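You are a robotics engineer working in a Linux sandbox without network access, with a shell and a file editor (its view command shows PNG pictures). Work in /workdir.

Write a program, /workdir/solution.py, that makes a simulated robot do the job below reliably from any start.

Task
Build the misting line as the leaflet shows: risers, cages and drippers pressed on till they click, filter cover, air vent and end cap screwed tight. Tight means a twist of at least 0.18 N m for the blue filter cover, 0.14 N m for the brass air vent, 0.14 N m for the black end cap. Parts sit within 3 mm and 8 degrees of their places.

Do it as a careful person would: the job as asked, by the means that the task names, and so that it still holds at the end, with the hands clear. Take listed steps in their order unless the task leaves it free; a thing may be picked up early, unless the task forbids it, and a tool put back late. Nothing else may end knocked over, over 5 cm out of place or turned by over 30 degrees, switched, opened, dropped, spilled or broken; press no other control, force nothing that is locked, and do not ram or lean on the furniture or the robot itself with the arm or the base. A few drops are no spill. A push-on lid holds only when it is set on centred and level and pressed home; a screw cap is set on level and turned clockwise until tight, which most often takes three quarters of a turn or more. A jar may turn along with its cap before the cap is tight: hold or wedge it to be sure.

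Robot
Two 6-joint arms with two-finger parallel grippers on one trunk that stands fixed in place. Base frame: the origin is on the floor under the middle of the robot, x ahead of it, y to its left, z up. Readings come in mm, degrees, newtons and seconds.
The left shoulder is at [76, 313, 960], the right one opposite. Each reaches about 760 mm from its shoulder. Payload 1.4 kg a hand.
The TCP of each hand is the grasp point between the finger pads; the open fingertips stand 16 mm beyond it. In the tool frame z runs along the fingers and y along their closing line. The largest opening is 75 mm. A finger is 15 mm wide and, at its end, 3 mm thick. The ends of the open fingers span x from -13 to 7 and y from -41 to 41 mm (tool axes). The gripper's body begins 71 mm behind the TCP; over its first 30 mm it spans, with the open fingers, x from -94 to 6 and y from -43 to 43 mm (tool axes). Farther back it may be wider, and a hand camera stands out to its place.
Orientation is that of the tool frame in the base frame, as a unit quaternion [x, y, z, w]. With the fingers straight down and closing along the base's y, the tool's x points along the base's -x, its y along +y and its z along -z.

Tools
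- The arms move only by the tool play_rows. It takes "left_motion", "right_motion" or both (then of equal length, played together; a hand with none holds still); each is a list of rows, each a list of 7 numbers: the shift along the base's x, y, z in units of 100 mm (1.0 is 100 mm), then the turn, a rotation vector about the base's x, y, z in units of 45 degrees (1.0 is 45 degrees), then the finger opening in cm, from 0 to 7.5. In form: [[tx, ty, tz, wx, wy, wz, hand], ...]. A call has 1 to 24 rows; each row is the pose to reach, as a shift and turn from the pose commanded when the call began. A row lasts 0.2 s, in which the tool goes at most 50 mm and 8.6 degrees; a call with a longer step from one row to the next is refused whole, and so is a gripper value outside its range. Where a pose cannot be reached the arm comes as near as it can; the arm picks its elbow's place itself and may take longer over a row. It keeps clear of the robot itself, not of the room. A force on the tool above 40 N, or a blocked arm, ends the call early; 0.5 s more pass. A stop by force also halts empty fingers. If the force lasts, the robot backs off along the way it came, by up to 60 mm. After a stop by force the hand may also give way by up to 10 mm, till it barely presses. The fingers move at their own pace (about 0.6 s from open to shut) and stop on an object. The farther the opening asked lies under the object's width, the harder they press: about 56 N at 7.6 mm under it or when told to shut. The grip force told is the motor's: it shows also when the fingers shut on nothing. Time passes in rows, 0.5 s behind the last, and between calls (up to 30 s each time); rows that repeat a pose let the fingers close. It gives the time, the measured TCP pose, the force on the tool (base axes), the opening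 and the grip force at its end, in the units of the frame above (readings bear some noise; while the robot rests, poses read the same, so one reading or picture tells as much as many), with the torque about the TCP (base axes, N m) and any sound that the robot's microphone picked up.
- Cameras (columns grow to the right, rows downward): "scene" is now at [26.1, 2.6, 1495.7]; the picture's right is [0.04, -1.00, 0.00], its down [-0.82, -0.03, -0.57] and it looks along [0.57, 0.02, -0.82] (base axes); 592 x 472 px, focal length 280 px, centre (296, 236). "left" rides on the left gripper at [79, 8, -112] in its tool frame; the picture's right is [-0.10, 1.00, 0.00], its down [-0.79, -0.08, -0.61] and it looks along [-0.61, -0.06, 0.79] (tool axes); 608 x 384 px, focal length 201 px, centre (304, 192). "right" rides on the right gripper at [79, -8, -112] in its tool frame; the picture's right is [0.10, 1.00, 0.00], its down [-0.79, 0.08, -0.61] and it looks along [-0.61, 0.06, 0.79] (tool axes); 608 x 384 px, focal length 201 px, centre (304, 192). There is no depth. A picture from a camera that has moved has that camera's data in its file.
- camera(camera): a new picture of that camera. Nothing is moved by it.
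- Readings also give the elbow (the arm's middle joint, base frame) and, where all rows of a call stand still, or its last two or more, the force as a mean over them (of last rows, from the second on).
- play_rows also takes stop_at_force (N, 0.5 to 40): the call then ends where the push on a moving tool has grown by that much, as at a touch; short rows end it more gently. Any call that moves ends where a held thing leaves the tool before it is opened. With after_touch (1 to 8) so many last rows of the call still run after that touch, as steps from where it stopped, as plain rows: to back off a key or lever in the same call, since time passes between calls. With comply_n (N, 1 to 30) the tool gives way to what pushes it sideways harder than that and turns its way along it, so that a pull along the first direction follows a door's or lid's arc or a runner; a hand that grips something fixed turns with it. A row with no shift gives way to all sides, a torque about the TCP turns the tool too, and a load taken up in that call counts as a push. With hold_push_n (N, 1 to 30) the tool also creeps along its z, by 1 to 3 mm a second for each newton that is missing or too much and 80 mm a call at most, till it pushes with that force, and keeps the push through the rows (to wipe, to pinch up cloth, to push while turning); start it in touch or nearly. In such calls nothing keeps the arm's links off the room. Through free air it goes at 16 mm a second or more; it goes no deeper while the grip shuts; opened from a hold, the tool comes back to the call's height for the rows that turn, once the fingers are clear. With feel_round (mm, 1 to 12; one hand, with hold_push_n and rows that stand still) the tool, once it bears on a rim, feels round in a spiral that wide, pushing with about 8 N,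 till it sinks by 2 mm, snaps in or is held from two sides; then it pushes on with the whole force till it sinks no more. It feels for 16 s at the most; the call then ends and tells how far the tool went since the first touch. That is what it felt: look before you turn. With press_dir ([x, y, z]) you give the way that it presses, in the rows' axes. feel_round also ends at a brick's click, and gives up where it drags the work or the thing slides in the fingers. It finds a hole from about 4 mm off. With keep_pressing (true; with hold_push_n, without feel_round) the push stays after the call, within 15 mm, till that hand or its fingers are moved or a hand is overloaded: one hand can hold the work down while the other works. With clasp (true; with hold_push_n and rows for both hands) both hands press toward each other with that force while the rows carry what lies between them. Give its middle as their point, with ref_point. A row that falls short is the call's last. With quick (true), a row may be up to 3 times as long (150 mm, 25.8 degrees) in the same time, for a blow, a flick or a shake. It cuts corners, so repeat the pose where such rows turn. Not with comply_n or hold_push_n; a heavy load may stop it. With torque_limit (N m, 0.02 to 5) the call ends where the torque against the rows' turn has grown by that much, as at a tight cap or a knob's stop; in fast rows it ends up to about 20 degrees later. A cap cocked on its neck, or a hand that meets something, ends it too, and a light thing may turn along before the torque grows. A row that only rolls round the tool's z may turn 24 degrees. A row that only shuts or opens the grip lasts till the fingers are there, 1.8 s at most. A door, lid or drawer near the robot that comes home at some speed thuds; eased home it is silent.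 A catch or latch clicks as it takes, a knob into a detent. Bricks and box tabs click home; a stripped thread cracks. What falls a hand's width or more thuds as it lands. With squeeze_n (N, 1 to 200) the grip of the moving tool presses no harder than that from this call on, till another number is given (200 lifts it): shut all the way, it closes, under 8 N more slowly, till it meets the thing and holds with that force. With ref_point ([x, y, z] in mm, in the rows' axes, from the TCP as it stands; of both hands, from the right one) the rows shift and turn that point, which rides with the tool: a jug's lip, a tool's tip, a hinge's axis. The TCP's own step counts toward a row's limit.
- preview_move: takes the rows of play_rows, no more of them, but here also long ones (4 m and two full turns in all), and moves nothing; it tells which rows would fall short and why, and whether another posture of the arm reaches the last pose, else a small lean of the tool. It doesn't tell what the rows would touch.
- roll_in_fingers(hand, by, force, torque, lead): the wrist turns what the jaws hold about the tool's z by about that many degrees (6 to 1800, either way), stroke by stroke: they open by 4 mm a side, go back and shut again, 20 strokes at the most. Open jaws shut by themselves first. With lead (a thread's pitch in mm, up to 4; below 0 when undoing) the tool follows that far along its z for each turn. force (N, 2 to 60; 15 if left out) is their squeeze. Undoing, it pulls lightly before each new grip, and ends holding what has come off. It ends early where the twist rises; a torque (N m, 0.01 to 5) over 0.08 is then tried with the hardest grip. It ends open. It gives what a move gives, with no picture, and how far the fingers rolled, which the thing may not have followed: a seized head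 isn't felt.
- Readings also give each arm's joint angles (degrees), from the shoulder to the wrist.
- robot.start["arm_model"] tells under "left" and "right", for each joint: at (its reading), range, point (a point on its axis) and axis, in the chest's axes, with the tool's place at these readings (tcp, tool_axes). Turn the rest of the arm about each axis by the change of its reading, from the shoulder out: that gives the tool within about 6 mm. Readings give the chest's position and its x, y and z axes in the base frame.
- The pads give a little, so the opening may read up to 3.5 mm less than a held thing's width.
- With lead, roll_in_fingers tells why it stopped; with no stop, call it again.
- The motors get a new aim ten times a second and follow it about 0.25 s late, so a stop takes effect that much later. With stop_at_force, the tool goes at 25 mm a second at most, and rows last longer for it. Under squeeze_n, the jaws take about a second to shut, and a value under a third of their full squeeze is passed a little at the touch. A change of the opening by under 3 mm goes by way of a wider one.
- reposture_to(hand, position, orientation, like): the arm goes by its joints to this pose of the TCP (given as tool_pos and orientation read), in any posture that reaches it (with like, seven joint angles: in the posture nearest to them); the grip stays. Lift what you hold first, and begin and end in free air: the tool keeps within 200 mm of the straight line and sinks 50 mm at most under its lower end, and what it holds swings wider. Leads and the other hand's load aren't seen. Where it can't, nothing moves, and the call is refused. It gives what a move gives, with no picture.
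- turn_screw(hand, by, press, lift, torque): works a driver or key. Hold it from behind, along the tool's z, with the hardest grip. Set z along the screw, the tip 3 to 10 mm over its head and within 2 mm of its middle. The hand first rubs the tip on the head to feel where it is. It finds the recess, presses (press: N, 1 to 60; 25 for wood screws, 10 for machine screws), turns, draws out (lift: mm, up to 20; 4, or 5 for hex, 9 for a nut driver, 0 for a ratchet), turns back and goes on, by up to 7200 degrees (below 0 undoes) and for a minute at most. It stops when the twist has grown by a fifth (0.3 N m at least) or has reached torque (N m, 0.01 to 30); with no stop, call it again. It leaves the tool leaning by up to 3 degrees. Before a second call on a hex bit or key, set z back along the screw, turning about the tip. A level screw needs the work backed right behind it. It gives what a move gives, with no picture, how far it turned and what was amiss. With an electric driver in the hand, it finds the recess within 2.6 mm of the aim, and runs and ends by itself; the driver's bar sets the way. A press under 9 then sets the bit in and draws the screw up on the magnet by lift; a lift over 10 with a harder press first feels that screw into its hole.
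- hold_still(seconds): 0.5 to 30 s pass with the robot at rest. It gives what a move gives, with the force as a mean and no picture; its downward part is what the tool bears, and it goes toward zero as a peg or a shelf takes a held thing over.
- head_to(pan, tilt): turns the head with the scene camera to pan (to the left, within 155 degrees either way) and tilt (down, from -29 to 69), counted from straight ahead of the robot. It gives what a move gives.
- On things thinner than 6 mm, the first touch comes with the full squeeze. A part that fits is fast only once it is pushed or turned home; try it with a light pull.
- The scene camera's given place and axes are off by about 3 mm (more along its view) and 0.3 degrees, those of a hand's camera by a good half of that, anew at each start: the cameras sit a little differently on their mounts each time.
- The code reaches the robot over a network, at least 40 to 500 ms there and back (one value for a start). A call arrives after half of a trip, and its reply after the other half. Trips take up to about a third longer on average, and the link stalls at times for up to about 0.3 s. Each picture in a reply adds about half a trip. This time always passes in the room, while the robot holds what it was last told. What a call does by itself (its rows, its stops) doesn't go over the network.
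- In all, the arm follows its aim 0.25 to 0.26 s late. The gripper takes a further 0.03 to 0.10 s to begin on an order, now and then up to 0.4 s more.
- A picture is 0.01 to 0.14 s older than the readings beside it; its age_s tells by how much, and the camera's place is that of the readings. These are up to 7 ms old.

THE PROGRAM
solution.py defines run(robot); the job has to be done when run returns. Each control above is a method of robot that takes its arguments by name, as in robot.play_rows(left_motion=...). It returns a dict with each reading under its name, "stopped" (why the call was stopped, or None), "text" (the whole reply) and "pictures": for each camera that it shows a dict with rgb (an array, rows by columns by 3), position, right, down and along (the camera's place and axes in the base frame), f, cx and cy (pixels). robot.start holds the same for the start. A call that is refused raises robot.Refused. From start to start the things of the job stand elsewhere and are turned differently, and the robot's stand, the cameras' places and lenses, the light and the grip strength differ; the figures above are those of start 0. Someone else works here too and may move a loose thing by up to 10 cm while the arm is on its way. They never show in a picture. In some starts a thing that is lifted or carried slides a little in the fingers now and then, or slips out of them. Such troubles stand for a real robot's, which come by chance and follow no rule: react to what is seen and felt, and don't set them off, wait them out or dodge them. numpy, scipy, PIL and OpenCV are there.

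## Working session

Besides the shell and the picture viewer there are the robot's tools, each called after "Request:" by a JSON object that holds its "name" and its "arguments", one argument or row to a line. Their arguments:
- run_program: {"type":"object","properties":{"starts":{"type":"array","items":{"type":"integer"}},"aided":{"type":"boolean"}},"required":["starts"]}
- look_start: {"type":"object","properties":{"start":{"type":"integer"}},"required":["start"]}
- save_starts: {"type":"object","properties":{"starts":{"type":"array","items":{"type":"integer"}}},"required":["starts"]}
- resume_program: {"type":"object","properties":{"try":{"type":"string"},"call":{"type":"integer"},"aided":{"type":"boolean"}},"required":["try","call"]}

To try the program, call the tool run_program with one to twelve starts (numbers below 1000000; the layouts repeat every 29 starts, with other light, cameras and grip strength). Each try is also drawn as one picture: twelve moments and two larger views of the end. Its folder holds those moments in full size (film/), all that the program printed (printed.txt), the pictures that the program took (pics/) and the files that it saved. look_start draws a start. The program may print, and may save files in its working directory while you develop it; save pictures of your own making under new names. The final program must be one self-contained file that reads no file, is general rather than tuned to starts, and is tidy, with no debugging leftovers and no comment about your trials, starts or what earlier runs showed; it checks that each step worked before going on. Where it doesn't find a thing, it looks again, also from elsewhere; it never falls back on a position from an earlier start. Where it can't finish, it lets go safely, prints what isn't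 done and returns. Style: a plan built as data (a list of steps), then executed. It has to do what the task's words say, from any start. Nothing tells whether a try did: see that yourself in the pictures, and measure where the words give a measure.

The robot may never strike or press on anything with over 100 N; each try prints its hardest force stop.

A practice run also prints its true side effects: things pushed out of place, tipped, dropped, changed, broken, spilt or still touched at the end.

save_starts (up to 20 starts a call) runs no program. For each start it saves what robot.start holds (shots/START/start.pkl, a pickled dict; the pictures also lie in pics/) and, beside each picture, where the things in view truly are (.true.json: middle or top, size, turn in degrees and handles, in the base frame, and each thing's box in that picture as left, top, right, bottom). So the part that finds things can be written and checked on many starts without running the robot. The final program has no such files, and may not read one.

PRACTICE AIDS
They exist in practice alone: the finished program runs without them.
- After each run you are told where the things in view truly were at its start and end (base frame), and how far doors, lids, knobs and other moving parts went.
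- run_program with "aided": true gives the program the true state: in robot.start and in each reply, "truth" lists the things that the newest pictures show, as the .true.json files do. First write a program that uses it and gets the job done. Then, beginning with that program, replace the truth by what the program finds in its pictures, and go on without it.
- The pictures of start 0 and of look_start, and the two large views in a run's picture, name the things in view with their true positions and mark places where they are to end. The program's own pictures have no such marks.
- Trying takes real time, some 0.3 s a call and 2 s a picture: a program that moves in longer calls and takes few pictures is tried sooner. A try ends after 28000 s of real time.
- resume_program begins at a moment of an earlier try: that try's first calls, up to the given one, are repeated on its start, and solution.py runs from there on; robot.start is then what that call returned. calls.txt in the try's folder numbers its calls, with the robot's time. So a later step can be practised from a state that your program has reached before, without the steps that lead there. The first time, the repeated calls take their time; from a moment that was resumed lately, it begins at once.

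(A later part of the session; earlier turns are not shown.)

```bash
cd /workdir/dev; cat src/5_arm.py
```

```text
# ---------------------------------------------------------------- the arms

JOINTS = [0, 1, 3, 4, 5, 6]     # the third of the seven readings belongs to no joint
FRICTION = np.radians([0.13, 0.45, 0.15, 0.2, 0.2, 0.15])       # how far each joint trails its aim
STIFFNESS = np.array([80, 80, 80, 10, 10, 10])      # N m per radian


class Chain:
    """The nominal kinematics of one arm."""

    def __init__(self, start, side):
        model = start["arm_model"][side]
        chest = pose(start["chest position"], np.transpose(start["chest axes"]))
        self.zero, self.limits = np.radians(model["at"])[JOINTS], np.radians(model["range"])[JOINTS]
        self.points = carry(chest, model["point"])[JOINTS]
        self.axes = unit(np.array(model["axis"])[JOINTS] @ chest[:3, :3].T)
        u, _, v = np.linalg.svd(chest[:3, :3] @ np.transpose(model["tool_axes"]))
        self.tool = pose(carry(chest, model["tcp"]), u @ v)
        self.span = np.linalg.norm(np.diff(self.points[1:4], axis=0), axis=1).sum()

    def forward(self, q):
        """The tool's pose, and a point on each joint's axis with its direction."""
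        R, t, points, axes = np.eye(3), np.zeros(3), [], []
        for point, axis, angle in zip(self.points, self.axes, q - self.zero):
            points.append(R @ point + t)
            axes.append(R @ axis)
            R = R @ rot(axis * angle)
            t = points[-1] - R @ point
        return pose(t, R) @ self.tool, np.array(points), np.array(axes)

    def solve(self, T, q=None):
        """Joint angles for a pose, or None."""
        if q is None:
            q = np.array([self.heading(T[:3, 3]) * self.axes[0, 2], 0.7, 1.4, 0.5, 1.57, 0])
        if np.linalg.norm(carry(T @ inverse(self.tool), self.points[3]) - self.points[1]) > self.span + 110:
            return None
        weight = np.array([1, 1, 1, 200, 200, 200])
        for _ in range(16):
            now, points, axes = self.forward(q)
            error = gap(now, T) * weight
            if np.abs(error).max() < 0.03:
                return q
            J = np.c_[np.cross(axes, now[:3, 3] - points), axes].T * weight[:, None]
            step = np.linalg.solve(J.T @ J + 4 * np.eye(6), J.T @ error)
            q = np.clip(q + step * min(1, 0.5 / np.abs(step).max()), *self.limits.T)
        return None

    def heading(self, point):
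        return np.arctan2(*(point - self.points[0])[1::-1])

    def weights(self, q):
        """The torque of gravity on each joint, roughly, in N m."""
        tool, points, axes = self.forward(q)
        masses = [(2, points[1:3].mean(0), 1.3), (3, points[2:4].mean(0), 1.0), (4, points[4], 0.4),
                  (5, points[5], 0.35), (6, carry(tool, [-35, 0, -95]), 0.75)]
        levers = np.cross(axes, UP)
        return sum(0.00981 * kg * (np.arange(6) < n) * (levers * (at - points)).sum(1) for n, at, kg in masses)


class Arm:
    """Where one hand truly is: its readings, and the joints' offset, play and sag and the stand's shift."""

    parent, known = None, True
    PLAY = 0.12 * DEG

    def __init__(self, world, start, side):
        self.world, self.side, self.chain = world, side, Chain(start, side)
        self.slot, self.errors = world.enrol(self, 21), np.zeros(21)
        self.errors[15] = 0.4 * DEG
        world.cov[self.slot, self.slot] = np.diag(np.r_[
            np.radians([0.4, 0.6, 0.7, 2.5, 1.2, 2.5]), [self.PLAY] * 6, np.radians([0, 0.06, 0.1, 0.3, 0.3, 0.3]),
            7, 7, 5] ** 2)
        self.fingers, self.camera, self.load = Body(world, "fingers"), Body(world, "camera"), None
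        self.fingers.put(self, np.eye(4), np.zeros((6, 6)))
        self.q, self.width, self.bias, self.pictures = np.radians(start[side + "_joint angles"])[JOINTS], None, 0, 0
        self.update(start)
        R = self.reading[:3, :3].T @ picture_pose(start["pictures"][side])[:3, :3]
        self.mount = pose((79, 7.7 if side == "left" else -7.7, -112.4), R)
        self.camera.put(self, self.mount, spread(1.2, 2.2, 0.2, 0.2))
        self.opening, self.lead = self.width, np.zeros(6)
        world.arms.append(self)

    def update(self, reply):
        """Takes in the readings of a reply; joints that have moved have a new play."""
        side, cov = self.side, self.world.cov
        self.told = pose(reply[side + "_tool_pos"], Rotation.from_quat(reply[side + "_orientation"]).as_matrix())
        self.reading = pose(self.bias + np.zeros(3)) @ self.told
        self.force, self.torque = np.array(reply[side + "_force"]), np.array(reply[side + "_torque"])
        before, self.q = self.q, np.radians(reply[side + "_joint angles"])[JOINTS]
        travel = np.abs(self.q - before)
        kept, play = np.exp(-travel / (1.5 * DEG)), self.slot.start + np.arange(6, 12)
        self.errors[6:12] *= kept
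        cov[play] *= kept[:, None]
        cov[:, play] *= kept
        cov[play, play] += (1 - kept ** 2) * self.PLAY ** 2
        cov[play - 6, play - 6] += travel * (0.08 * DEG) ** 2
        if self.width is None or abs(reply[side + "_width"] - self.width) > 0.15:
            self.width = reply[side + "_width"]
            self.fingers.pieces, self.rest = hand_shape(self.width)
        self.refresh()

    def pictured(self, picture):
        """A picture's own pose is the newest reading; it also shows the bias of the others."""
        self.reading = picture_pose(picture) @ inverse(self.mount)
        self.pictures += 1
        self.bias = self.bias + (self.reading[:3, 3] - self.told[:3, 3] - self.bias) / min(self.pictures, 10)
        self.refresh()

    def bend(self, q):
        return self.errors[:6] + self.errors[6:12] + self.errors[12:18] * self.chain.weights(q)

    def refresh(self):
        bent, self.joints, self.axes = self.chain.forward(self.q + self.bend(self.q))
        self.joints += self.errors[18:]
        self.pose = pose(self.errors[18:]) @ bent @ inverse(self.chain.forward(self.q)[0]) @ self.reading

    def nudge(self, step):
        self.errors += step
        self.refresh()

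    def jacobian(self):
        J, twists = np.zeros((6, len(self.world.cov))), np.c_[np.cross(self.joints, self.axes), self.axes].T
        J[:, self.slot] = np.c_[twists, twists, twists * self.chain.weights(self.q), np.eye(6, 3)]
        return J

    def solids(self):
        return [(self.rest, self.pose), ([rod(VAGUE, *self.joints[i:i + 2], 55) for i in (1, 2)], np.eye(4))]

    def pose_at(self, q):
        return pose(self.errors[18:]) @ self.chain.forward(q + self.bend(q))[0]

    def angles(self, T, near=None, margin=1.0):
        """The joint readings at which the hand truly has the pose T, or None if that is too near a limit."""
        q = self.chain.solve(pose(-self.errors[18:]) @ T, None if near is None else near + self.bend(near))
        if q is not None:
            q = q - self.bend(q - self.bend(q))
            low, high = self.chain.limits.T + margin * np.radians([[3, 3, 18, 3, 8, 3], [-3, -3, -3, -3, -8, -3]])
            if (q > low).all() and (q < high).all():
                return q
        return None

    def here(self):
        q = self.angles(self.pose, self.q, margin=-1)
        return self.q if q is None else q

    def aims(self, path, gain):
        """The present aim of the joints, and those along a path, which lead it by what friction takes."""
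        q, lead = self.here(), self.lead
        aims = [q + lead]
        for goal in path:
            lead = np.clip(lead + gain * (goal - q), -FRICTION, FRICTION)
            aims.append(goal + lead)
            q = goal
        return aims

    def along(self, q, poses, margin=0.1):
        """Joint readings from q on through a list of poses, or None."""
        path = [q]
        for T in poses:
            path.append(self.angles(T, path[-1], margin))
            if path[-1] is None:
                return None
        return path[1:]

    def straight(self, q, target, speed=30, margin=0.3):
        start = self.pose_at(q)
        step = gap(start, target)
        rows = max(np.linalg.norm(step[:3]) / speed, np.linalg.norm(step[3:]) / (6.5 * DEG))
        return self.along(q, [moved(start, share * step) for share in eased(rows)], margin)

    def sweep(self, q, goal):
        """Joint readings along an even turn of all joints from q to goal."""
        poses = [self.chain.forward(q + (goal - q) * share)[0] for share in np.linspace(0, 1, 7)]
        steps = np.array([gap(a, b) for a, b in zip(poses, poses[1:])])
        rows = 6 * max(np.linalg.norm(steps[:, :3], axis=1).max() / 36,
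                       np.linalg.norm(steps[:, 3:], axis=1).max() / (6.5 * DEG))
        return [q + (goal - q) * share for share in eased(rows)]

    def nodded(self, q, rise):
        """Joint readings with the hand that much higher, by the shoulder alone: no other joint can stick."""
        tool, points, axes = self.chain.forward(q)
        return q + np.eye(6)[1] * rise / np.cross(axes[1], tool[:3, 3] - points[1])[2]

    def strain(self, q, force):
        """How far the joints' aims must lead q for the hand to push down with that force at the pinch."""
        tool, points, axes = self.chain.forward(q)
        return np.cross(axes, carry(tool, PINCH) - points) @ -UP * force / 1000 / STIFFNESS

    def hold(self, part, local):
        """The fingers have centred the part between them. It can still slide, and turn about the pinch."""
        def play(slide, side, roll, pitch):
            at_pinch = adjoint(pose(UP * GRIPS[part.kind][0]))
            return at_pinch @ np.diag([slide, side, slide, roll * DEG, pitch * DEG, 0]) ** 2 @ at_pinch.T

        up = unit(local[:3, 2] * [1, 0, 1])
        part.put(self, pose(local[:3, 3] * [1, 0, 1], np.c_[np.cross([0, 1, 0], up), [0, 1, 0], up]),
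                 play(0.6, 0.25, 1.0, 1.5), play(2.5, 0.2, 1.0, 6))
        self.load, part.fitted = part, False

    def points(self, width=None):
        """Points on the hand and on what it holds, in the tool's frame."""
        points = [hand_points(round(self.width if width is None else width))]
        if self.load:
            points += [carry(self.load.local, piece.corners) for piece in self.load.pieces]
        return np.vstack(points)


def eased(rows):
    """Shares of a way, at most 1 / rows apart, that start and end gently."""
    steps = np.array([0.5] + [1] * max(int(rows), 1) + [0.6, 0.25])
    return steps.cumsum() / steps.sum()
```

```bash
cd /workdir/dev; cat src/6_rig.py
```

```text
# ---------------------------------------------------------------- moving and looking

HEAD_POSES = ((0, 52), (8, 56), (-8, 48))
# For each hand, the places that it looks at, in the manifold's frame.
LOOKOUTS = (((80, -90), (-70, -90), (170, -170), (-90, 40), (130, 40)),
            ((320, -90), (480, -20), (230, -170), (480, -170), (330, 50)))


class Trouble(Exception):
    """Something went wrong that another attempt may mend."""


class Rig:
    """The robot's controls, kept in step with the model."""

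    def __init__(self, robot):
        self.robot, self.world = robot, World()
        self.arms = [Arm(self.world, robot.start, side) for side in ("left", "right")]
        self.head, self.heard = Body(self.world, "camera"), ""

    def call(self, name, **arguments):
        try:
            reply = getattr(self.robot, name)(**arguments)
        except self.robot.Refused as refusal:
            raise Trouble(f"{name} was refused: {refusal}")
        if name != "camera":
            for arm in self.arms:
                arm.update(reply)
        self.heard += str(reply.get("heard", ""))
        return reply

    def turn_head(self, pan, tilt):
        self.call("head_to", pan=pan, tilt=tilt)
        self.head.local = None

    def look(self, arm=None):
        """Takes a picture with a hand's camera, or the head's, and corrects the model by it."""
        name = arm.side if arm else "scene"
        picture = self.call("camera", camera=name)["pictures"][name]
        if arm:
            arm.pictured(picture)
        elif not self.head.known:
            self.head.put(None, picture_pose(picture), spread(2.5, 3.5, 0.35, 0.35))
        view = View(picture, arm.camera if arm else self.head)
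        self.world.observe(view)
        return view

    def send(self, arm, steps, opening=None, **options):
        """Plays rows given as shift and turn from the commanded pose."""
        arm.opening = float(np.clip(arm.opening if opening is None else opening, 0, 75))
        rows = [[*map(float, np.r_[step[:3] / 100, step[3:] / (45 * DEG)]), arm.opening / 10] for step in steps]
        return self.call("play_rows", **{arm.side + "_motion": rows}, **options)

    def follow(self, arm, path, opening=None, lead=2.5, bearing=0, **options):
        """Moves through a list of joint readings; a stop on the way is a Trouble unless an option asks for one."""
        if path is None:
            raise Trouble("out of reach")
        for first in range(0, len(path), 24):
            aims = arm.aims(path[first:first + 24], lead)
            if bearing:
                aims[1:] = [q + arm.strain(q, bearing) for q in aims[1:]]
            poses = [arm.chain.forward(q)[0] for q in aims]
            reply = self.send(arm, [gap(poses[0], T) for T in poses[1:]], opening, **options)
            arm.lead = aims[-1] - arm.here() if bearing else np.clip(aims[-1] - arm.here(), -FRICTION, FRICTION)
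            if reply["stopped"]:
                arm.lead = np.zeros(6)
                if not options:
                    raise Trouble(f"the {arm.side} arm was stopped: {reply['stopped']}")
                break
        return reply

    def push(self, arm, q, force):
        """Aims at joint readings, and so far beyond them that the hand bears straight down there with the force."""
        start, strain = arm.here() + arm.lead, arm.strain(q, force)
        aim = q + strain + np.clip(strain, -FRICTION, FRICTION) * (STIFFNESS > 10)
        poses = [arm.chain.forward(start + (aim - start) * share)[0] for share in (0, *eased(4))]
        reply = self.send(arm, [gap(poses[0], T) for T in poses[1:]])
        arm.lead = aim - arm.here()
        if reply["stopped"]:
            raise Trouble(f"the {arm.side} arm was stopped: {reply['stopped']}")

    def nod(self, arm, rise):
        q = arm.here()
        self.follow(arm, [arm.nodded(q, rise * share) for share in eased(2)])

    def relax(self, arm):
        """Takes the strain off the arm: the pose that it has becomes its aim."""
        self.call("reposture_to", hand=arm.side, position=arm.told[:3, 3].tolist(),
                  orientation=Rotation.from_matrix(arm.told[:3, :3]).as_quat().tolist(),
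                  like=np.insert(arm.q / DEG, 2, 0).tolist())
        arm.lead = np.zeros(6)

    def move(self, arm, target, speed=30, opening=None, **options):
        return self.follow(arm, arm.straight(arm.here(), target, speed, margin=0.1), opening, **options)

    def settle(self, arm, target, level, height, tries=5):
        """Corrects the soft arm step by step until it rests at the target."""
        for _ in range(tries):
            error = gap(arm.pose, target() if callable(target) else target)
            if np.hypot(*error[:2]) < level and abs(error[2]) < height and np.linalg.norm(error[3:]) < 1.2 * DEG:
                return True
            self.move(arm, moved(arm.pose, error * [0.65, 0.65, 0.5, 0.4, 0.4, 0.4]), 10, lead=0)
        return False

    def grip(self, arm, opening, squeeze=None):
        options = {"squeeze_n": squeeze} if squeeze else {}
        return self.send(arm, [np.zeros(6)] * 3, opening, **options)

    def travel(self, arm, target, opening=None):
        """Goes up, over and down to a pose in free air, above everything that stands loose."""
        world, q, goal = self.world, arm.here(), arm.angles(target, margin=0.3)
        points = arm.points(max(arm.width, opening or 0))
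        tops = [carry(body.pose, piece.corners)[:, 2].max() for body in world.bodies for piece in body.pieces
                if body.known and body.kind != "leaflet" and not body.fitted and body is not arm.load]
        floor = max(tops, default=TABLE + 200) + 20
        if goal is None:
            raise Trouble("out of reach")
        for extra in (0, 25, 50, 80, 120):
            up, down = (self.lifted(arm, at, points, floor + extra) for at in (q, goal))
            over = arm.sweep(up[-1], down[-1])
            if all(world.room(carry(arm.pose_at(at), points), [arm.load]).min() > 11 for at in over[1:-2]):
                if len(up) > 1:
                    self.follow(arm, up[1:])
                return self.follow(arm, arm.sweep(arm.here(), down[-1]) + down[::-1], opening)
        raise Trouble("no free way")

    @staticmethod
    def lifted(arm, q, points, floor):
        """The way straight up from q until the points are above the floor, leaning forward where reach runs out."""
        T = arm.pose_at(q)
        rise = floor - carry(T, points)[:, 2].min()
        if rise > 3:
            for lean in (0, 5, 10, 20):
                top = moved(raised(T, rise), np.r_[0, 0, 0, -T[:3, 1] * lean * DEG])
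                path = arm.straight(q, top)
                if path:
                    return [q] + path
        return [q]

    def park(self, arm):
        sign = 1 if arm.side == "left" else -1
        target = pose((320, 420 * sign, 1010), tool_axes(0, 25 * DEG))
        if np.linalg.norm(gap(arm.pose, target)[:3]) > 40:
            self.travel(arm, target)

    def clear_for(self, arm):
        for other in self.arms:
            if other is not arm:
                self.park(other)

    def viewpoint(self, arm, point, distance, swing=0.0):
        """A pose from which the hand's camera looks down at the point, past the fingers."""
        for tilt in (20, 30, 40, 50, 60):
            R = tool_axes(arm.chain.heading(point) + swing, tilt * DEG)
            sight = unit(R @ arm.mount[:3, :3] @ [0, -0.5, 1])
            T = pose(point - sight * distance - R @ arm.mount[:3, 3], R)
            T = raised(T, max(0, TABLE + 125 - carry(T, arm.points())[:, 2].min()))
            for up, back in itertools.product((0, 40), (0, 40)):
                at = pose(-back * unit(sight * [1, 1, 0])) @ raised(T, up)
                if arm.angles(at) is not None and self.world.room(carry(at, arm.points()), [arm.load]).min() > 28:
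                    return at
        return None

    def look_at(self, arm, point, distance):
        target = self.viewpoint(arm, point, distance)
        if target is not None:
            self.clear_for(arm)
            self.travel(arm, target)
            self.recognise(self.look(arm))

    def recognise(self, view, lying=False):
        """Looks for all bodies that are missing or in doubt; those that are seen not to be there are given up."""
        world = self.world
        for body in world.bodies:
            empty = body.kind in PACKED and len(body.family()) == 1
            if body.fitted or body.held or body is world.line or empty or body.parent and not body.parent.sure:
                continue
            if body.known and body.misses:
                if not body.sure:
                    body.not_at = body.not_at[-3:] + [body.pose[:2, 3]]
                    body.lose()
                body.sure = False
            elif body.score and body.score > 0.5 and view.camera.parent:
                body.sure = True
        for body in world.bodies:
            if body.local is None and world.find_at_home(view, body):
                continue
            if body.local is None or not (body.sure or body.parent):
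                world.find(view, body, lying)

    def survey(self):
        """Finds the kit with the head's camera, then measures it, and the arms, with the hands' cameras."""
        world = self.world
        for arm in self.arms:
            self.park(arm)
        for pan, tilt in HEAD_POSES:
            self.turn_head(pan, tilt)
            self.recognise(self.look())
            if world.line.known:
                break
        else:
            raise Trouble("the manifold isn't in sight")
        for arm, spots in zip(self.arms, LOOKOUTS):
            for distance, spot in zip((300, 260, 230), spots):
                self.look_at(arm, carry(world.line.pose, [*spot, 0]), distance)
```

```bash
cd /workdir/dev; cat src/7_handling.py
```

```text
# ---------------------------------------------------------------- picking and placing

Way = namedtuple("Way", "cost part arm tilt start end")     # with the hand's headings at both ends of the carry
SWINGS = np.radians([0, 12, -12, 25, -25, 40, -40, 55, -55, 70, -70, 90, -90])
TILTS = np.radians([35, 40, 30, 45, 25, 50, 55, 20, 58, 61, 63, 65])
GAPE = 13       # how much wider than a part the fingers open to take it
PARTING = 8     # and to let it go


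def holding(kind, foot, heading, tilt):
    """The tool's pose when it holds a part that stands upright with its foot there."""
    R = tool_axes(heading, tilt)
    return pose(foot + UP * GRIPS[kind][0] - R @ PINCH, R)


def bringing(arm, foot, heading):
    """The tool's pose that sets what it holds upright with its foot there."""
    local = arm.load.local
    R = tool_axes(heading, 0)
    R = aiming(R @ local[:3, 2], UP) @ R
    return pose(foot - R @ local[:3, 3], R)


def tilt_of(T):
    return np.arctan2(-T[2, 0], -T[2, 2])


class Handler(Rig):
    """Picks parts up and brings them to places."""

    def ease(self, arm, T, width, ignore, rise):
        """How awkward it is to come straight down to a pose: 0 at best, None if it can't be done."""
        q = arm.angles(T)
        top = None if q is None else arm.angles(raised(T, rise), q)
        if top is None:
            return None
        points, share = hand_points(round(width)), 1.5
        need = np.minimum(0.2 + 0.12 * np.linalg.norm(points - PINCH - points * [0, 1, 0], axis=1), 11)
        for height in (0, 12, 30, 55, 85):
            share = min(share, (self.world.room(carry(raised(T, height), points), ignore) / need).min())
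            if share < 0.5:
                return None
        return 1.5 - share + max(0.0, 60 - min(q[2], top[2]) / DEG) / 50

    def stance(self, arm, part, foot, tilt, gape, rise=40):
        """The cost and the heading of the best way to hold the part at a place, or None."""
        best = None
        for swing in SWINGS:
            heading, cost = arm.chain.heading(foot) + swing, 0.25 * abs(swing)
            if best and cost > best[0]:
                break
            awkward = self.ease(arm, holding(part.kind, foot, heading, tilt), GRIPS[part.kind][1] + gape, [part], rise)
            if awkward is not None and (not best or cost + awkward < best[0]):
                best = (cost + awkward, heading)
        return best

    def way(self, parts, ending, source=None, arms=None):
        """The best Way to carry one of the parts; ending(arm, part, tilt) gives the stance at the far end."""
        best = None
        for tilt, arm in itertools.product(TILTS, arms or self.arms):
            cost = 0.6 * abs(tilt - TILTS[0])
            if best and cost > best.cost:
                continue
            starts = [(self.stance(arm, part, part.pose[:3, 3] if source is None else source, tilt, GAPE), part)
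                      for part in parts]
            start, part = min([pair for pair in starts if pair[0]], key=lambda pair: pair[0], default=(None, None))
            end = start and ending(arm, part, tilt)
            if end and (not best or cost + start[0] + end[0] < best.cost):
                best = Way(cost + start[0] + end[0], part, arm, tilt, start[1], end[1])
        return best

    def stock(self, kind):
        return [part for part in self.world.of_kind(kind) if part.known and not part.fitted]

    def search(self, kind):
        """Looks for parts of a kind, with the head's camera and then from one place after another with the hands'."""
        for arm in self.arms:
            self.park(arm)
        for pan, tilt in HEAD_POSES:
            self.turn_head(pan, tilt)
            self.recognise(self.look())
            if self.stock(kind):
                return self.stock(kind)
        for arm, spots in zip(self.arms, LOOKOUTS):
            for spot in spots:
                self.look_at(arm, carry(self.world.line.pose, [*spot, 0]), 230)
                if self.stock(kind):
                    return self.stock(kind)
        raise Trouble(f"no {kind} is in sight")

    def free_spots(self, part):
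        """Places on the table with room around them, those in easiest reach of both hands first."""
        spots = np.array([(x, y, TABLE) for x in range(370, 560, 15) for y in range(-240, 241, 15)], float)
        room = np.min([self.world.room(spots + [x, y, 8], [part], floor=False)
                       for x, y in ((0, 0), (-25, 0), (0, 22), (0, -22))], axis=0)
        spots = spots[room > 27]
        return spots[np.argsort(np.linalg.norm(spots[:, :2] - [430, 0], axis=1))]

    def relay(self, parts, ending):
        """A Way to a spot on the table from which a part can go on, with that spot."""
        for part in parts:
            for spot in self.free_spots(part)[:48:4]:
                way = self.way([part], lambda arm, _, tilt: self.stance(arm, part, spot, tilt, GAPE))
                if way and self.way([part], ending, spot):
                    return way, spot
        raise Trouble(f"no way to bring a {parts[0].kind} to its place")

    def pick(self, way):
        part, arm, (pinch, width) = way.part, way.arm, GRIPS[way.part.kind]
        above = height_of(part.kind) - pinch + 22

        def target(height=0.0):
            return raised(holding(part.kind, part.pose[:3, 3], way.start, way.tilt), height)

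        self.clear_for(arm)
        self.travel(arm, target(above + 6), width + GAPE)
        planned = part.pose[:3, 3]
        self.recognise(self.look(arm))
        note('hover', part=part, moved=part.pose[:3, 3] - planned if part.known else None)  # DEV
        if not part.known or (part.score or 0) < 0.42 or np.linalg.norm(part.pose[:3, 3] - planned) > 8:
            raise Trouble(f"the {part.kind} isn't where it was")
        self.settle(arm, target(above), 1.5, 5)
        self.move(arm, target(7), 12)
        self.settle(arm, target(1), 1.0, 1.5)
        self.look(arm)
        note('around', part=part, off=gap(arm.pose, target())[:3])  # DEV
        if (part.score or 0) < 0.36:
            raise Trouble(f"the {part.kind} isn't between the fingers")
        self.settle(arm, target(), 0.8, 0.9)
        self.take(arm, part)
        self.move(arm, raised(arm.pose, 24), 8)
        self.inspect(arm)

    def take(self, arm, part):
        """Shuts the fingers on the part."""
        local, before = inverse(arm.pose) @ part.pose, arm.opening
        self.grip(arm, 0, 200)
        note('grip', width=arm.width)  # DEV
        if abs(arm.width + 1.4 - GRIPS[part.kind][1]) > 2.4:
            self.grip(arm, before)
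            part.loosen(part.slack)
            raise Trouble(f"the grip on the {part.kind} is wrong")
        if part.parent and not part.parent.fitted and part.parent is not self.world.line:
            part.parent.loosen(spread(1.5, 0, 0, 1))
        arm.hold(part, local)

    def inspect(self, arm):
        """Makes sure that the hand still holds its part, and measures how."""
        before = arm.load.local  # DEV
        if arm.width < GRIPS[arm.load.kind][1] / 2:
            raise Trouble(f"the {arm.load.kind} has slipped out")
        self.look(arm)
        note('held', part=arm.load, width=arm.width, shift=gap(before, arm.load.local) * [1, 1, 1, 57, 57, 57])  # DEV

    def open_on(self, arm, part):
        self.relax(arm)
        self.grip(arm, GRIPS[part.kind][1] + PARTING)
        arm.load = None

    def rise(self, arm, part):
        """Lifts the open fingers off a part, and looks at it."""
        self.move(arm, raised(arm.pose, height_of(part.kind) - GRIPS[part.kind][0] + 25), 10)
        self.look(arm)

    def set_down(self, arm, spot, heading):
        part = arm.load
        self.travel(arm, bringing(arm, spot + UP * 22, heading))
        self.inspect(arm)
        self.move(arm, bringing(arm, spot + UP * 3, heading), 8)
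        self.settle(arm, bringing(arm, spot + UP * 2, heading), 3, 2)
        self.push(arm, arm.nodded(arm.here(), TABLE - part.pose[2, 3]), 1.5)
        self.open_on(arm, part)
        part.put(None, pose([*part.pose[:2, 3], TABLE]), STANDING)
        self.rise(arm, part)
```

```bash
cd /workdir/dev; cat src/8_job.py
```

```text
# ---------------------------------------------------------------- fitting

# One part to fit. Its socket is on the manifold, x from the filter, or on the part of an earlier step.
# The part's foot enters the socket at the height mouth and ends at the height seat.
Step = namedtuple("Step", "name kind host x mouth seat fastening twist", defaults=[0.0])
LAY, CLICK, SCREW = "lay", "click", "screw"
THREAD, PITCH = 6, 2        # how far a cap comes down while it is screwed on, in all and in a turn
TWIST_MARGIN = 0.3          # what the joints' friction may add to a torque reading
STROKE = np.radians(np.arange(-60, 61, 5))
SEARCH = np.mgrid[-4:4.1:0.2, -4:4.1:0.2].reshape(2, -1).T


class Fitter(Handler):
    """Carries out the steps."""

    def __init__(self, robot):
        super().__init__(robot)
        self.parts = {kind: self.world.of_kind(kind)[0] for kind in ("manifold", *PACKED)}

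    def socket(self, step, height):
        return carry(self.parts[step.host].pose, [step.x, 0, height])

    def placing(self, step, part):
        """The part's pose from its seat."""
        return pose((-step.x, 0, -step.seat)) @ inverse(self.parts[step.host].pose) @ part.pose

    def overhang(self, step):
        """How far the parts fitted before stand out of the socket."""
        mouth = self.socket(step, step.mouth)
        return max([0] + [part.pose[2, 3] + height_of(part.kind) - mouth[2] for part in self.world.bodies
                          if part.fitted and np.linalg.norm(part.pose[:2, 3] - mouth[:2]) < 10])

    def ending(self, step):
        def stance(arm, part, tilt):
            rise = step.mouth - step.seat + self.overhang(step) + 26
            best = self.stance(arm, part, self.socket(step, step.seat), tilt, PARTING, rise)
            if best and step.fastening == SCREW:
                low, high = self.stroke(arm, part, step, best[1], tilt)
                return (best[0] + 2 / (high - low), best[1]) if high - low > 24 * DEG else None
            return best
        return stance

    def fetch(self, step):
        """Gets a part for the step into a hand, by way of the table where no hand reaches both places."""
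        for arm in self.arms:
            if arm.load:
                stance = self.ending(step)(arm, arm.load, tilt_of(bringing(arm, UP, 0)))
                if stance:
                    return arm, stance[1]
                self.put_back(arm)
        for _ in range(2):
            parts = self.stock(step.kind) or self.search(step.kind)
            way, spot = self.way(parts, self.ending(step)), None
            if way is None:
                way, spot = self.relay(parts, self.ending(step))
            note('way', arm=way.arm.side, cost=way.cost, angles=np.degrees(way[3:]), spot=spot)  # DEV
            self.pick(way)
            if spot is None:
                return way.arm, way.end
            self.set_down(way.arm, spot, way.end)
        raise Trouble(f"the {step.kind} can't be brought to its place")

    def put_back(self, arm):
        """Puts the held part into its holder, or on a free spot of the table."""
        part, tilt = arm.load, tilt_of(bringing(arm, UP, 0))
        note('put back', part=part)  # DEV
        if part.home:
            holder, (x, _, seat) = part.home[0], part.home[1][:3, 3]
            step = Step("", part.kind, holder.kind, x, height_of(holder.kind), seat, LAY)
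            stance = self.ending(step)(arm, part, tilt)
            if stance:
                self.insert(arm, step, stance[1])
                self.push_home(arm, step)
                self.open_on(arm, part)
                part.put(*part.home, IN_HOLE)
                return self.rise(arm, part)
        for spot in self.free_spots(part):
            stance = self.stance(arm, part, spot, tilt, GAPE)
            if stance:
                return self.set_down(arm, spot, stance[1])
        raise Trouble(f"there is no place to put the {part.kind} down")

    def insert(self, arm, step, heading):
        """Brings the held part over its socket and into the mouth."""
        def target(height):
            return bringing(arm, self.socket(step, step.mouth) + UP * height, heading)

        clear, self.heard = self.overhang(step), ""
        self.travel(arm, target(clear + 24))
        self.inspect(arm)
        if clear:
            self.move(arm, target(clear + 9), 10)
            self.settle(arm, target(clear + 5), 1.0, 2.5)
        self.move(arm, target(8), 8)
        self.settle(arm, target(4.5), 1.2, 2.5, 3)
        chance = np.exp(-0.5 * ((SEARCH @ rot(UP * heading)[:2, :2] / [1.3, 0.8]) ** 2).sum(1))
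        for count in range(12):
            if count % 2 == 0:
                self.inspect(arm)
            aside = SEARCH[cv2.GaussianBlur(chance.reshape(41, 41), (0, 0), 2.5).argmax()]
            landed = self.tap(arm, self.socket(step, step.mouth) + [*aside, 0], heading, min(step.mouth - step.seat, 6))
            if landed is None:
                return
            chance *= 1 - 0.7 * np.exp(-(np.linalg.norm(SEARCH - aside - landed, axis=1) / 0.9) ** 4)
        self.move(arm, target(clear + 24), 10)
        if step.name:
            self.put_back(arm)
        raise Trouble(f"the {step.kind} doesn't go in")

    def tap(self, arm, mouth, heading, depth):
        """Touches the part down lightly. If it stays on the rim, lifts it again and tells where it landed."""
        def place():
            return arm.load.pose[:3, 3] - mouth

        landing = arm.angles(bringing(arm, mouth, heading), arm.here(), margin=0.1)
        if landing is None:
            raise Trouble("out of reach")
        self.settle(arm, lambda: arm.pose_at(arm.nodded(landing, np.clip(place()[2], 2.5, 5))), 0.45, 1.5, 4)
        aim = place()  # DEV
        self.nod(arm, -place()[2] - 3.5)
        nod = place()  # DEV
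        if place()[2] > -0.55 * depth:
            self.push(arm, arm.nodded(arm.here(), -max(place()[2], 0)), 1.5)
        landed = place()
        note('in' if landed[2] < -0.55 * depth else 'rim', aim=aim, nod=nod, at=landed, force=arm.force, elbow=arm.q[2] / DEG)  # DEV
        if landed[2] < -0.55 * depth:
            return None
        self.relax(arm)
        self.nod(arm, 4.5 - place()[2])
        return landed[:2]

    def push_home(self, arm, step):
        """Presses the part straight down, a little harder each time, until it has clicked or is seen to be down."""
        part, rest = arm.load, THREAD * (step.fastening == SCREW)
        seated = bringing(arm, self.socket(step, step.seat + rest), heading_of(arm.pose))
        self.follow(arm, arm.straight(arm.here(), raised(seated, 2), 5, 0.1), bearing=0.5)
        for force in (2, 4, 7, 10):
            self.push(arm, arm.angles(seated, arm.here(), margin=-1), force)
            if step.fastening != CLICK:
                self.look(arm)
            place = self.placing(step, part)[:3, 3] - UP * rest
            note('push', n=force, at=place, force=arm.force, heard=self.heard, part=part)  # DEV
            if "snap" in self.heard if step.fastening == CLICK else np.linalg.norm(place) < 2.8:
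                return
            if force > 2 and (step.fastening != CLICK or place[2] > 6):
                break
        raise Trouble(f"the {step.kind} doesn't go home")

    def stroke(self, arm, part, step, heading, tilt):
        """The headings between which the hand can swing about the part."""
        free = [self.ease(arm, holding(part.kind, self.socket(step, step.seat), heading + swing, tilt),
                          GRIPS[part.kind][1] + PARTING, [part], 12) is not None for swing in STROKE]
        middle = len(STROKE) // 2
        left, right = ((side + [False]).index(False) for side in (free[middle + 1:], free[middle - 1::-1]))
        return heading + STROKE[middle - right], heading + STROKE[middle + left]

    def swing(self, arm, cap, tilt, end, speed, **options):
        """Swings the hand about a cap, to a heading."""
        start = heading_of(arm.pose)
        poses = [holding(cap.kind, cap.pose[:3, 3], start + (end - start) * share, tilt)
                 for share in eased(abs(end - start) / speed / DEG)]
        return self.follow(arm, arm.along(arm.here(), poses), **options)

    def screw(self, arm, step, cap):
        """Turns a cap clockwise, stroke by stroke, until it is tight. The fingers begin and end open."""
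        tilt, turned = tilt_of(arm.pose), 0
        low, high = self.stroke(arm, cap, step, heading_of(arm.pose), tilt)
        note('stroke', range=np.degrees([low, high]), tilt=tilt / DEG)  # DEV
        for count in range(int(1700 * DEG / (high - low + 0.1) * 1.3)):
            self.swing(arm, cap, tilt, high, 7)
            if count < 2 or count % 4 == 0:
                self.look(arm)
            self.settle(arm, holding(cap.kind, cap.pose[:3, 3], high, tilt), 1.5, 2.5, 3)
            self.grip(arm, 0)
            if abs(arm.width + 1.4 - GRIPS[cap.kind][1]) > 3:
                self.open_on(arm, cap)
                raise Trouble(f"the grip on the {cap.kind} is wrong")
            start, tight = heading_of(arm.pose), False
            while not tight and heading_of(arm.pose) > low + 12 * DEG:
                if not self.swing(arm, cap, tilt, low + 3 * DEG, 5, lead=0, bearing=1.5,
                                  torque_limit=0.3 if turned > 800 * DEG else 0.45)["stopped"]:
                    break
                tight = self.tighten(arm, step, cap, low)
            turn = start - heading_of(arm.pose)
            turned += turn
            note('turn', turned=turned / DEG, part=cap, at=self.placing(step, cap)[:3, 3], off=carry(arm.pose, PINCH) - carry(cap.pose, UP * GRIPS[cap.kind][0]), torque=arm.torque, force=arm.force, w=arm.width)  # DEV
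            cap.local = raised(cap.local, -min(PITCH * turn / (2 * np.pi), max(self.placing(step, cap)[2, 3], 0)))
            cap.loosen(spread(0, 0.3, 0))
            if count == 0:
                self.look(arm)
            self.open_on(arm, cap)
            if tight:
                return
        raise Trouble(f"the {cap.kind} doesn't get tight")

    def tighten(self, arm, step, cap, low):
        """Turns on by small steps. Tells whether the twist has risen well above what is asked."""
        for count in range(10):
            if heading_of(arm.pose) < low or count > 3 and arm.torque[2] < 0.15:
                break
            nudge = gap(arm.pose, swung(arm.pose, cap.pose[:3, 3], -2.5 * DEG))
            self.send(arm, [nudge / 2] + [nudge] * 4)
            note('tighten', heading=heading_of(arm.pose) / DEG, torque=arm.torque, heard=self.heard)  # DEV
            if arm.torque[2] > step.twist + TWIST_MARGIN:
                return True
        return False

    def fit(self, step):
        arm, heading = self.fetch(step)
        part, host, seat = arm.load, self.parts[step.host], pose((step.x, 0, step.seat))
        self.insert(arm, step, heading)
        self.push_home(arm, step)
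        self.open_on(arm, part)
        if step.fastening == SCREW:
            part.put(host, raised(seat, THREAD), spread(0.3, 0.7, 1), spread(0.5, 1.5, 2))
            self.screw(arm, step, part)
        part.put(host, seat, spread(0.4, 1, 1.5), spread(2, 5, 5))
        self.rise(arm, part)
        self.confirm(arm, step, part)

    def confirm(self, arm, step, part):
        """Makes sure by sight that a part which has been let go sits in its place."""
        for again in (True, False):
            place = self.placing(step, part)
            note('left', part=part, at=place[:3, 3], lean=np.degrees(place[:2, 2]), heard=self.heard)  # DEV
            if (part.score or 0) > 0.33 and np.linalg.norm(place[:3, 3]) < 3 and place[2, 2] > np.cos(8 * DEG):
                part.fitted, self.parts[step.name] = True, part
                doubt = spread(0.3, 0.3, 0.7)
                return part.put(part.parent, part.local if step.fastening == LAY else pose((step.x, 0, step.seat)), doubt)
            if again:
                self.rise(arm, part)
        if (part.score or 0) <= 0.33:
            part.lose()
        raise Trouble(f"the {step.kind} doesn't sit in its place")

    def recover(self):
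        """After a trouble: notes what has been lost and lifts the hands clear."""
        for arm in self.arms:
            if arm.load and arm.width < GRIPS[arm.load.kind][1] / 2:
                note('LOST', part=arm.load, at=arm.load.pose[:3, 3], heard=self.heard)  # DEV
                arm.load.lose()
                arm.load = None
            if self.world.room(carry(arm.pose, arm.points()), [arm.load]).min() < 20:
                self.relax(arm)
                if not arm.load and arm.opening == 0:
                    self.grip(arm, max(arm.width + PARTING, 20))
                floor = carry(arm.pose, arm.points())[:, 2].min() + 40
                self.follow(arm, self.lifted(arm, arm.here(), arm.points(), floor))
                self.recognise(self.look(arm))

    def carry_out(self, step):
        for attempt in range(5):
            try:
                if attempt:
                    self.recover()
                self.fit(step)
                return True
            except Trouble as trouble:
                print(f"{step.name}: {trouble}")
                note('trouble', step=step.name, what=str(trouble), heard=self.heard)  # DEV
        return False


COLOURS = {"green": GREEN_PORT, "yellow": YELLOW_PORT, "blue": BLUE_PORT}
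PLAN = [
    Step("seal", "seal", "manifold", FILTER, 72, 55.5, LAY),
    Step("screen", "screen", "manifold", FILTER, 72, 55, LAY),
    Step("cover", "cover", "manifold", FILTER, 72, 60, SCREW, 0.18),
    Step("end cap", "end cap", "manifold", END, 64, 52, SCREW, 0.14),
    Step("vent", "vent", "manifold", VENT, 63, 51.5, SCREW, 0.14),
    *[Step(f"dripper {n + 1}", "dripper", "manifold", x, 62, 48.5, CLICK) for n, x in enumerate(RED_PORTS)],
    *[Step(f"{colour} riser", f"{colour} riser", "manifold", x, 62, 48.5, CLICK) for colour, x in COLOURS.items()],
    *[Step(f"{colour} nozzle", "nozzle", f"{colour} riser", 0, 87.8, 78.3, LAY) for colour in COLOURS],
    *[Step(f"{colour} spinner", "spinner", f"{colour} nozzle", 0, 28.1, 20, LAY) for colour in COLOURS],
    *[Step(f"{colour} cage", "cage", f"{colour} riser", 0, 87.8, 78.3, CLICK) for colour in COLOURS],
]
```

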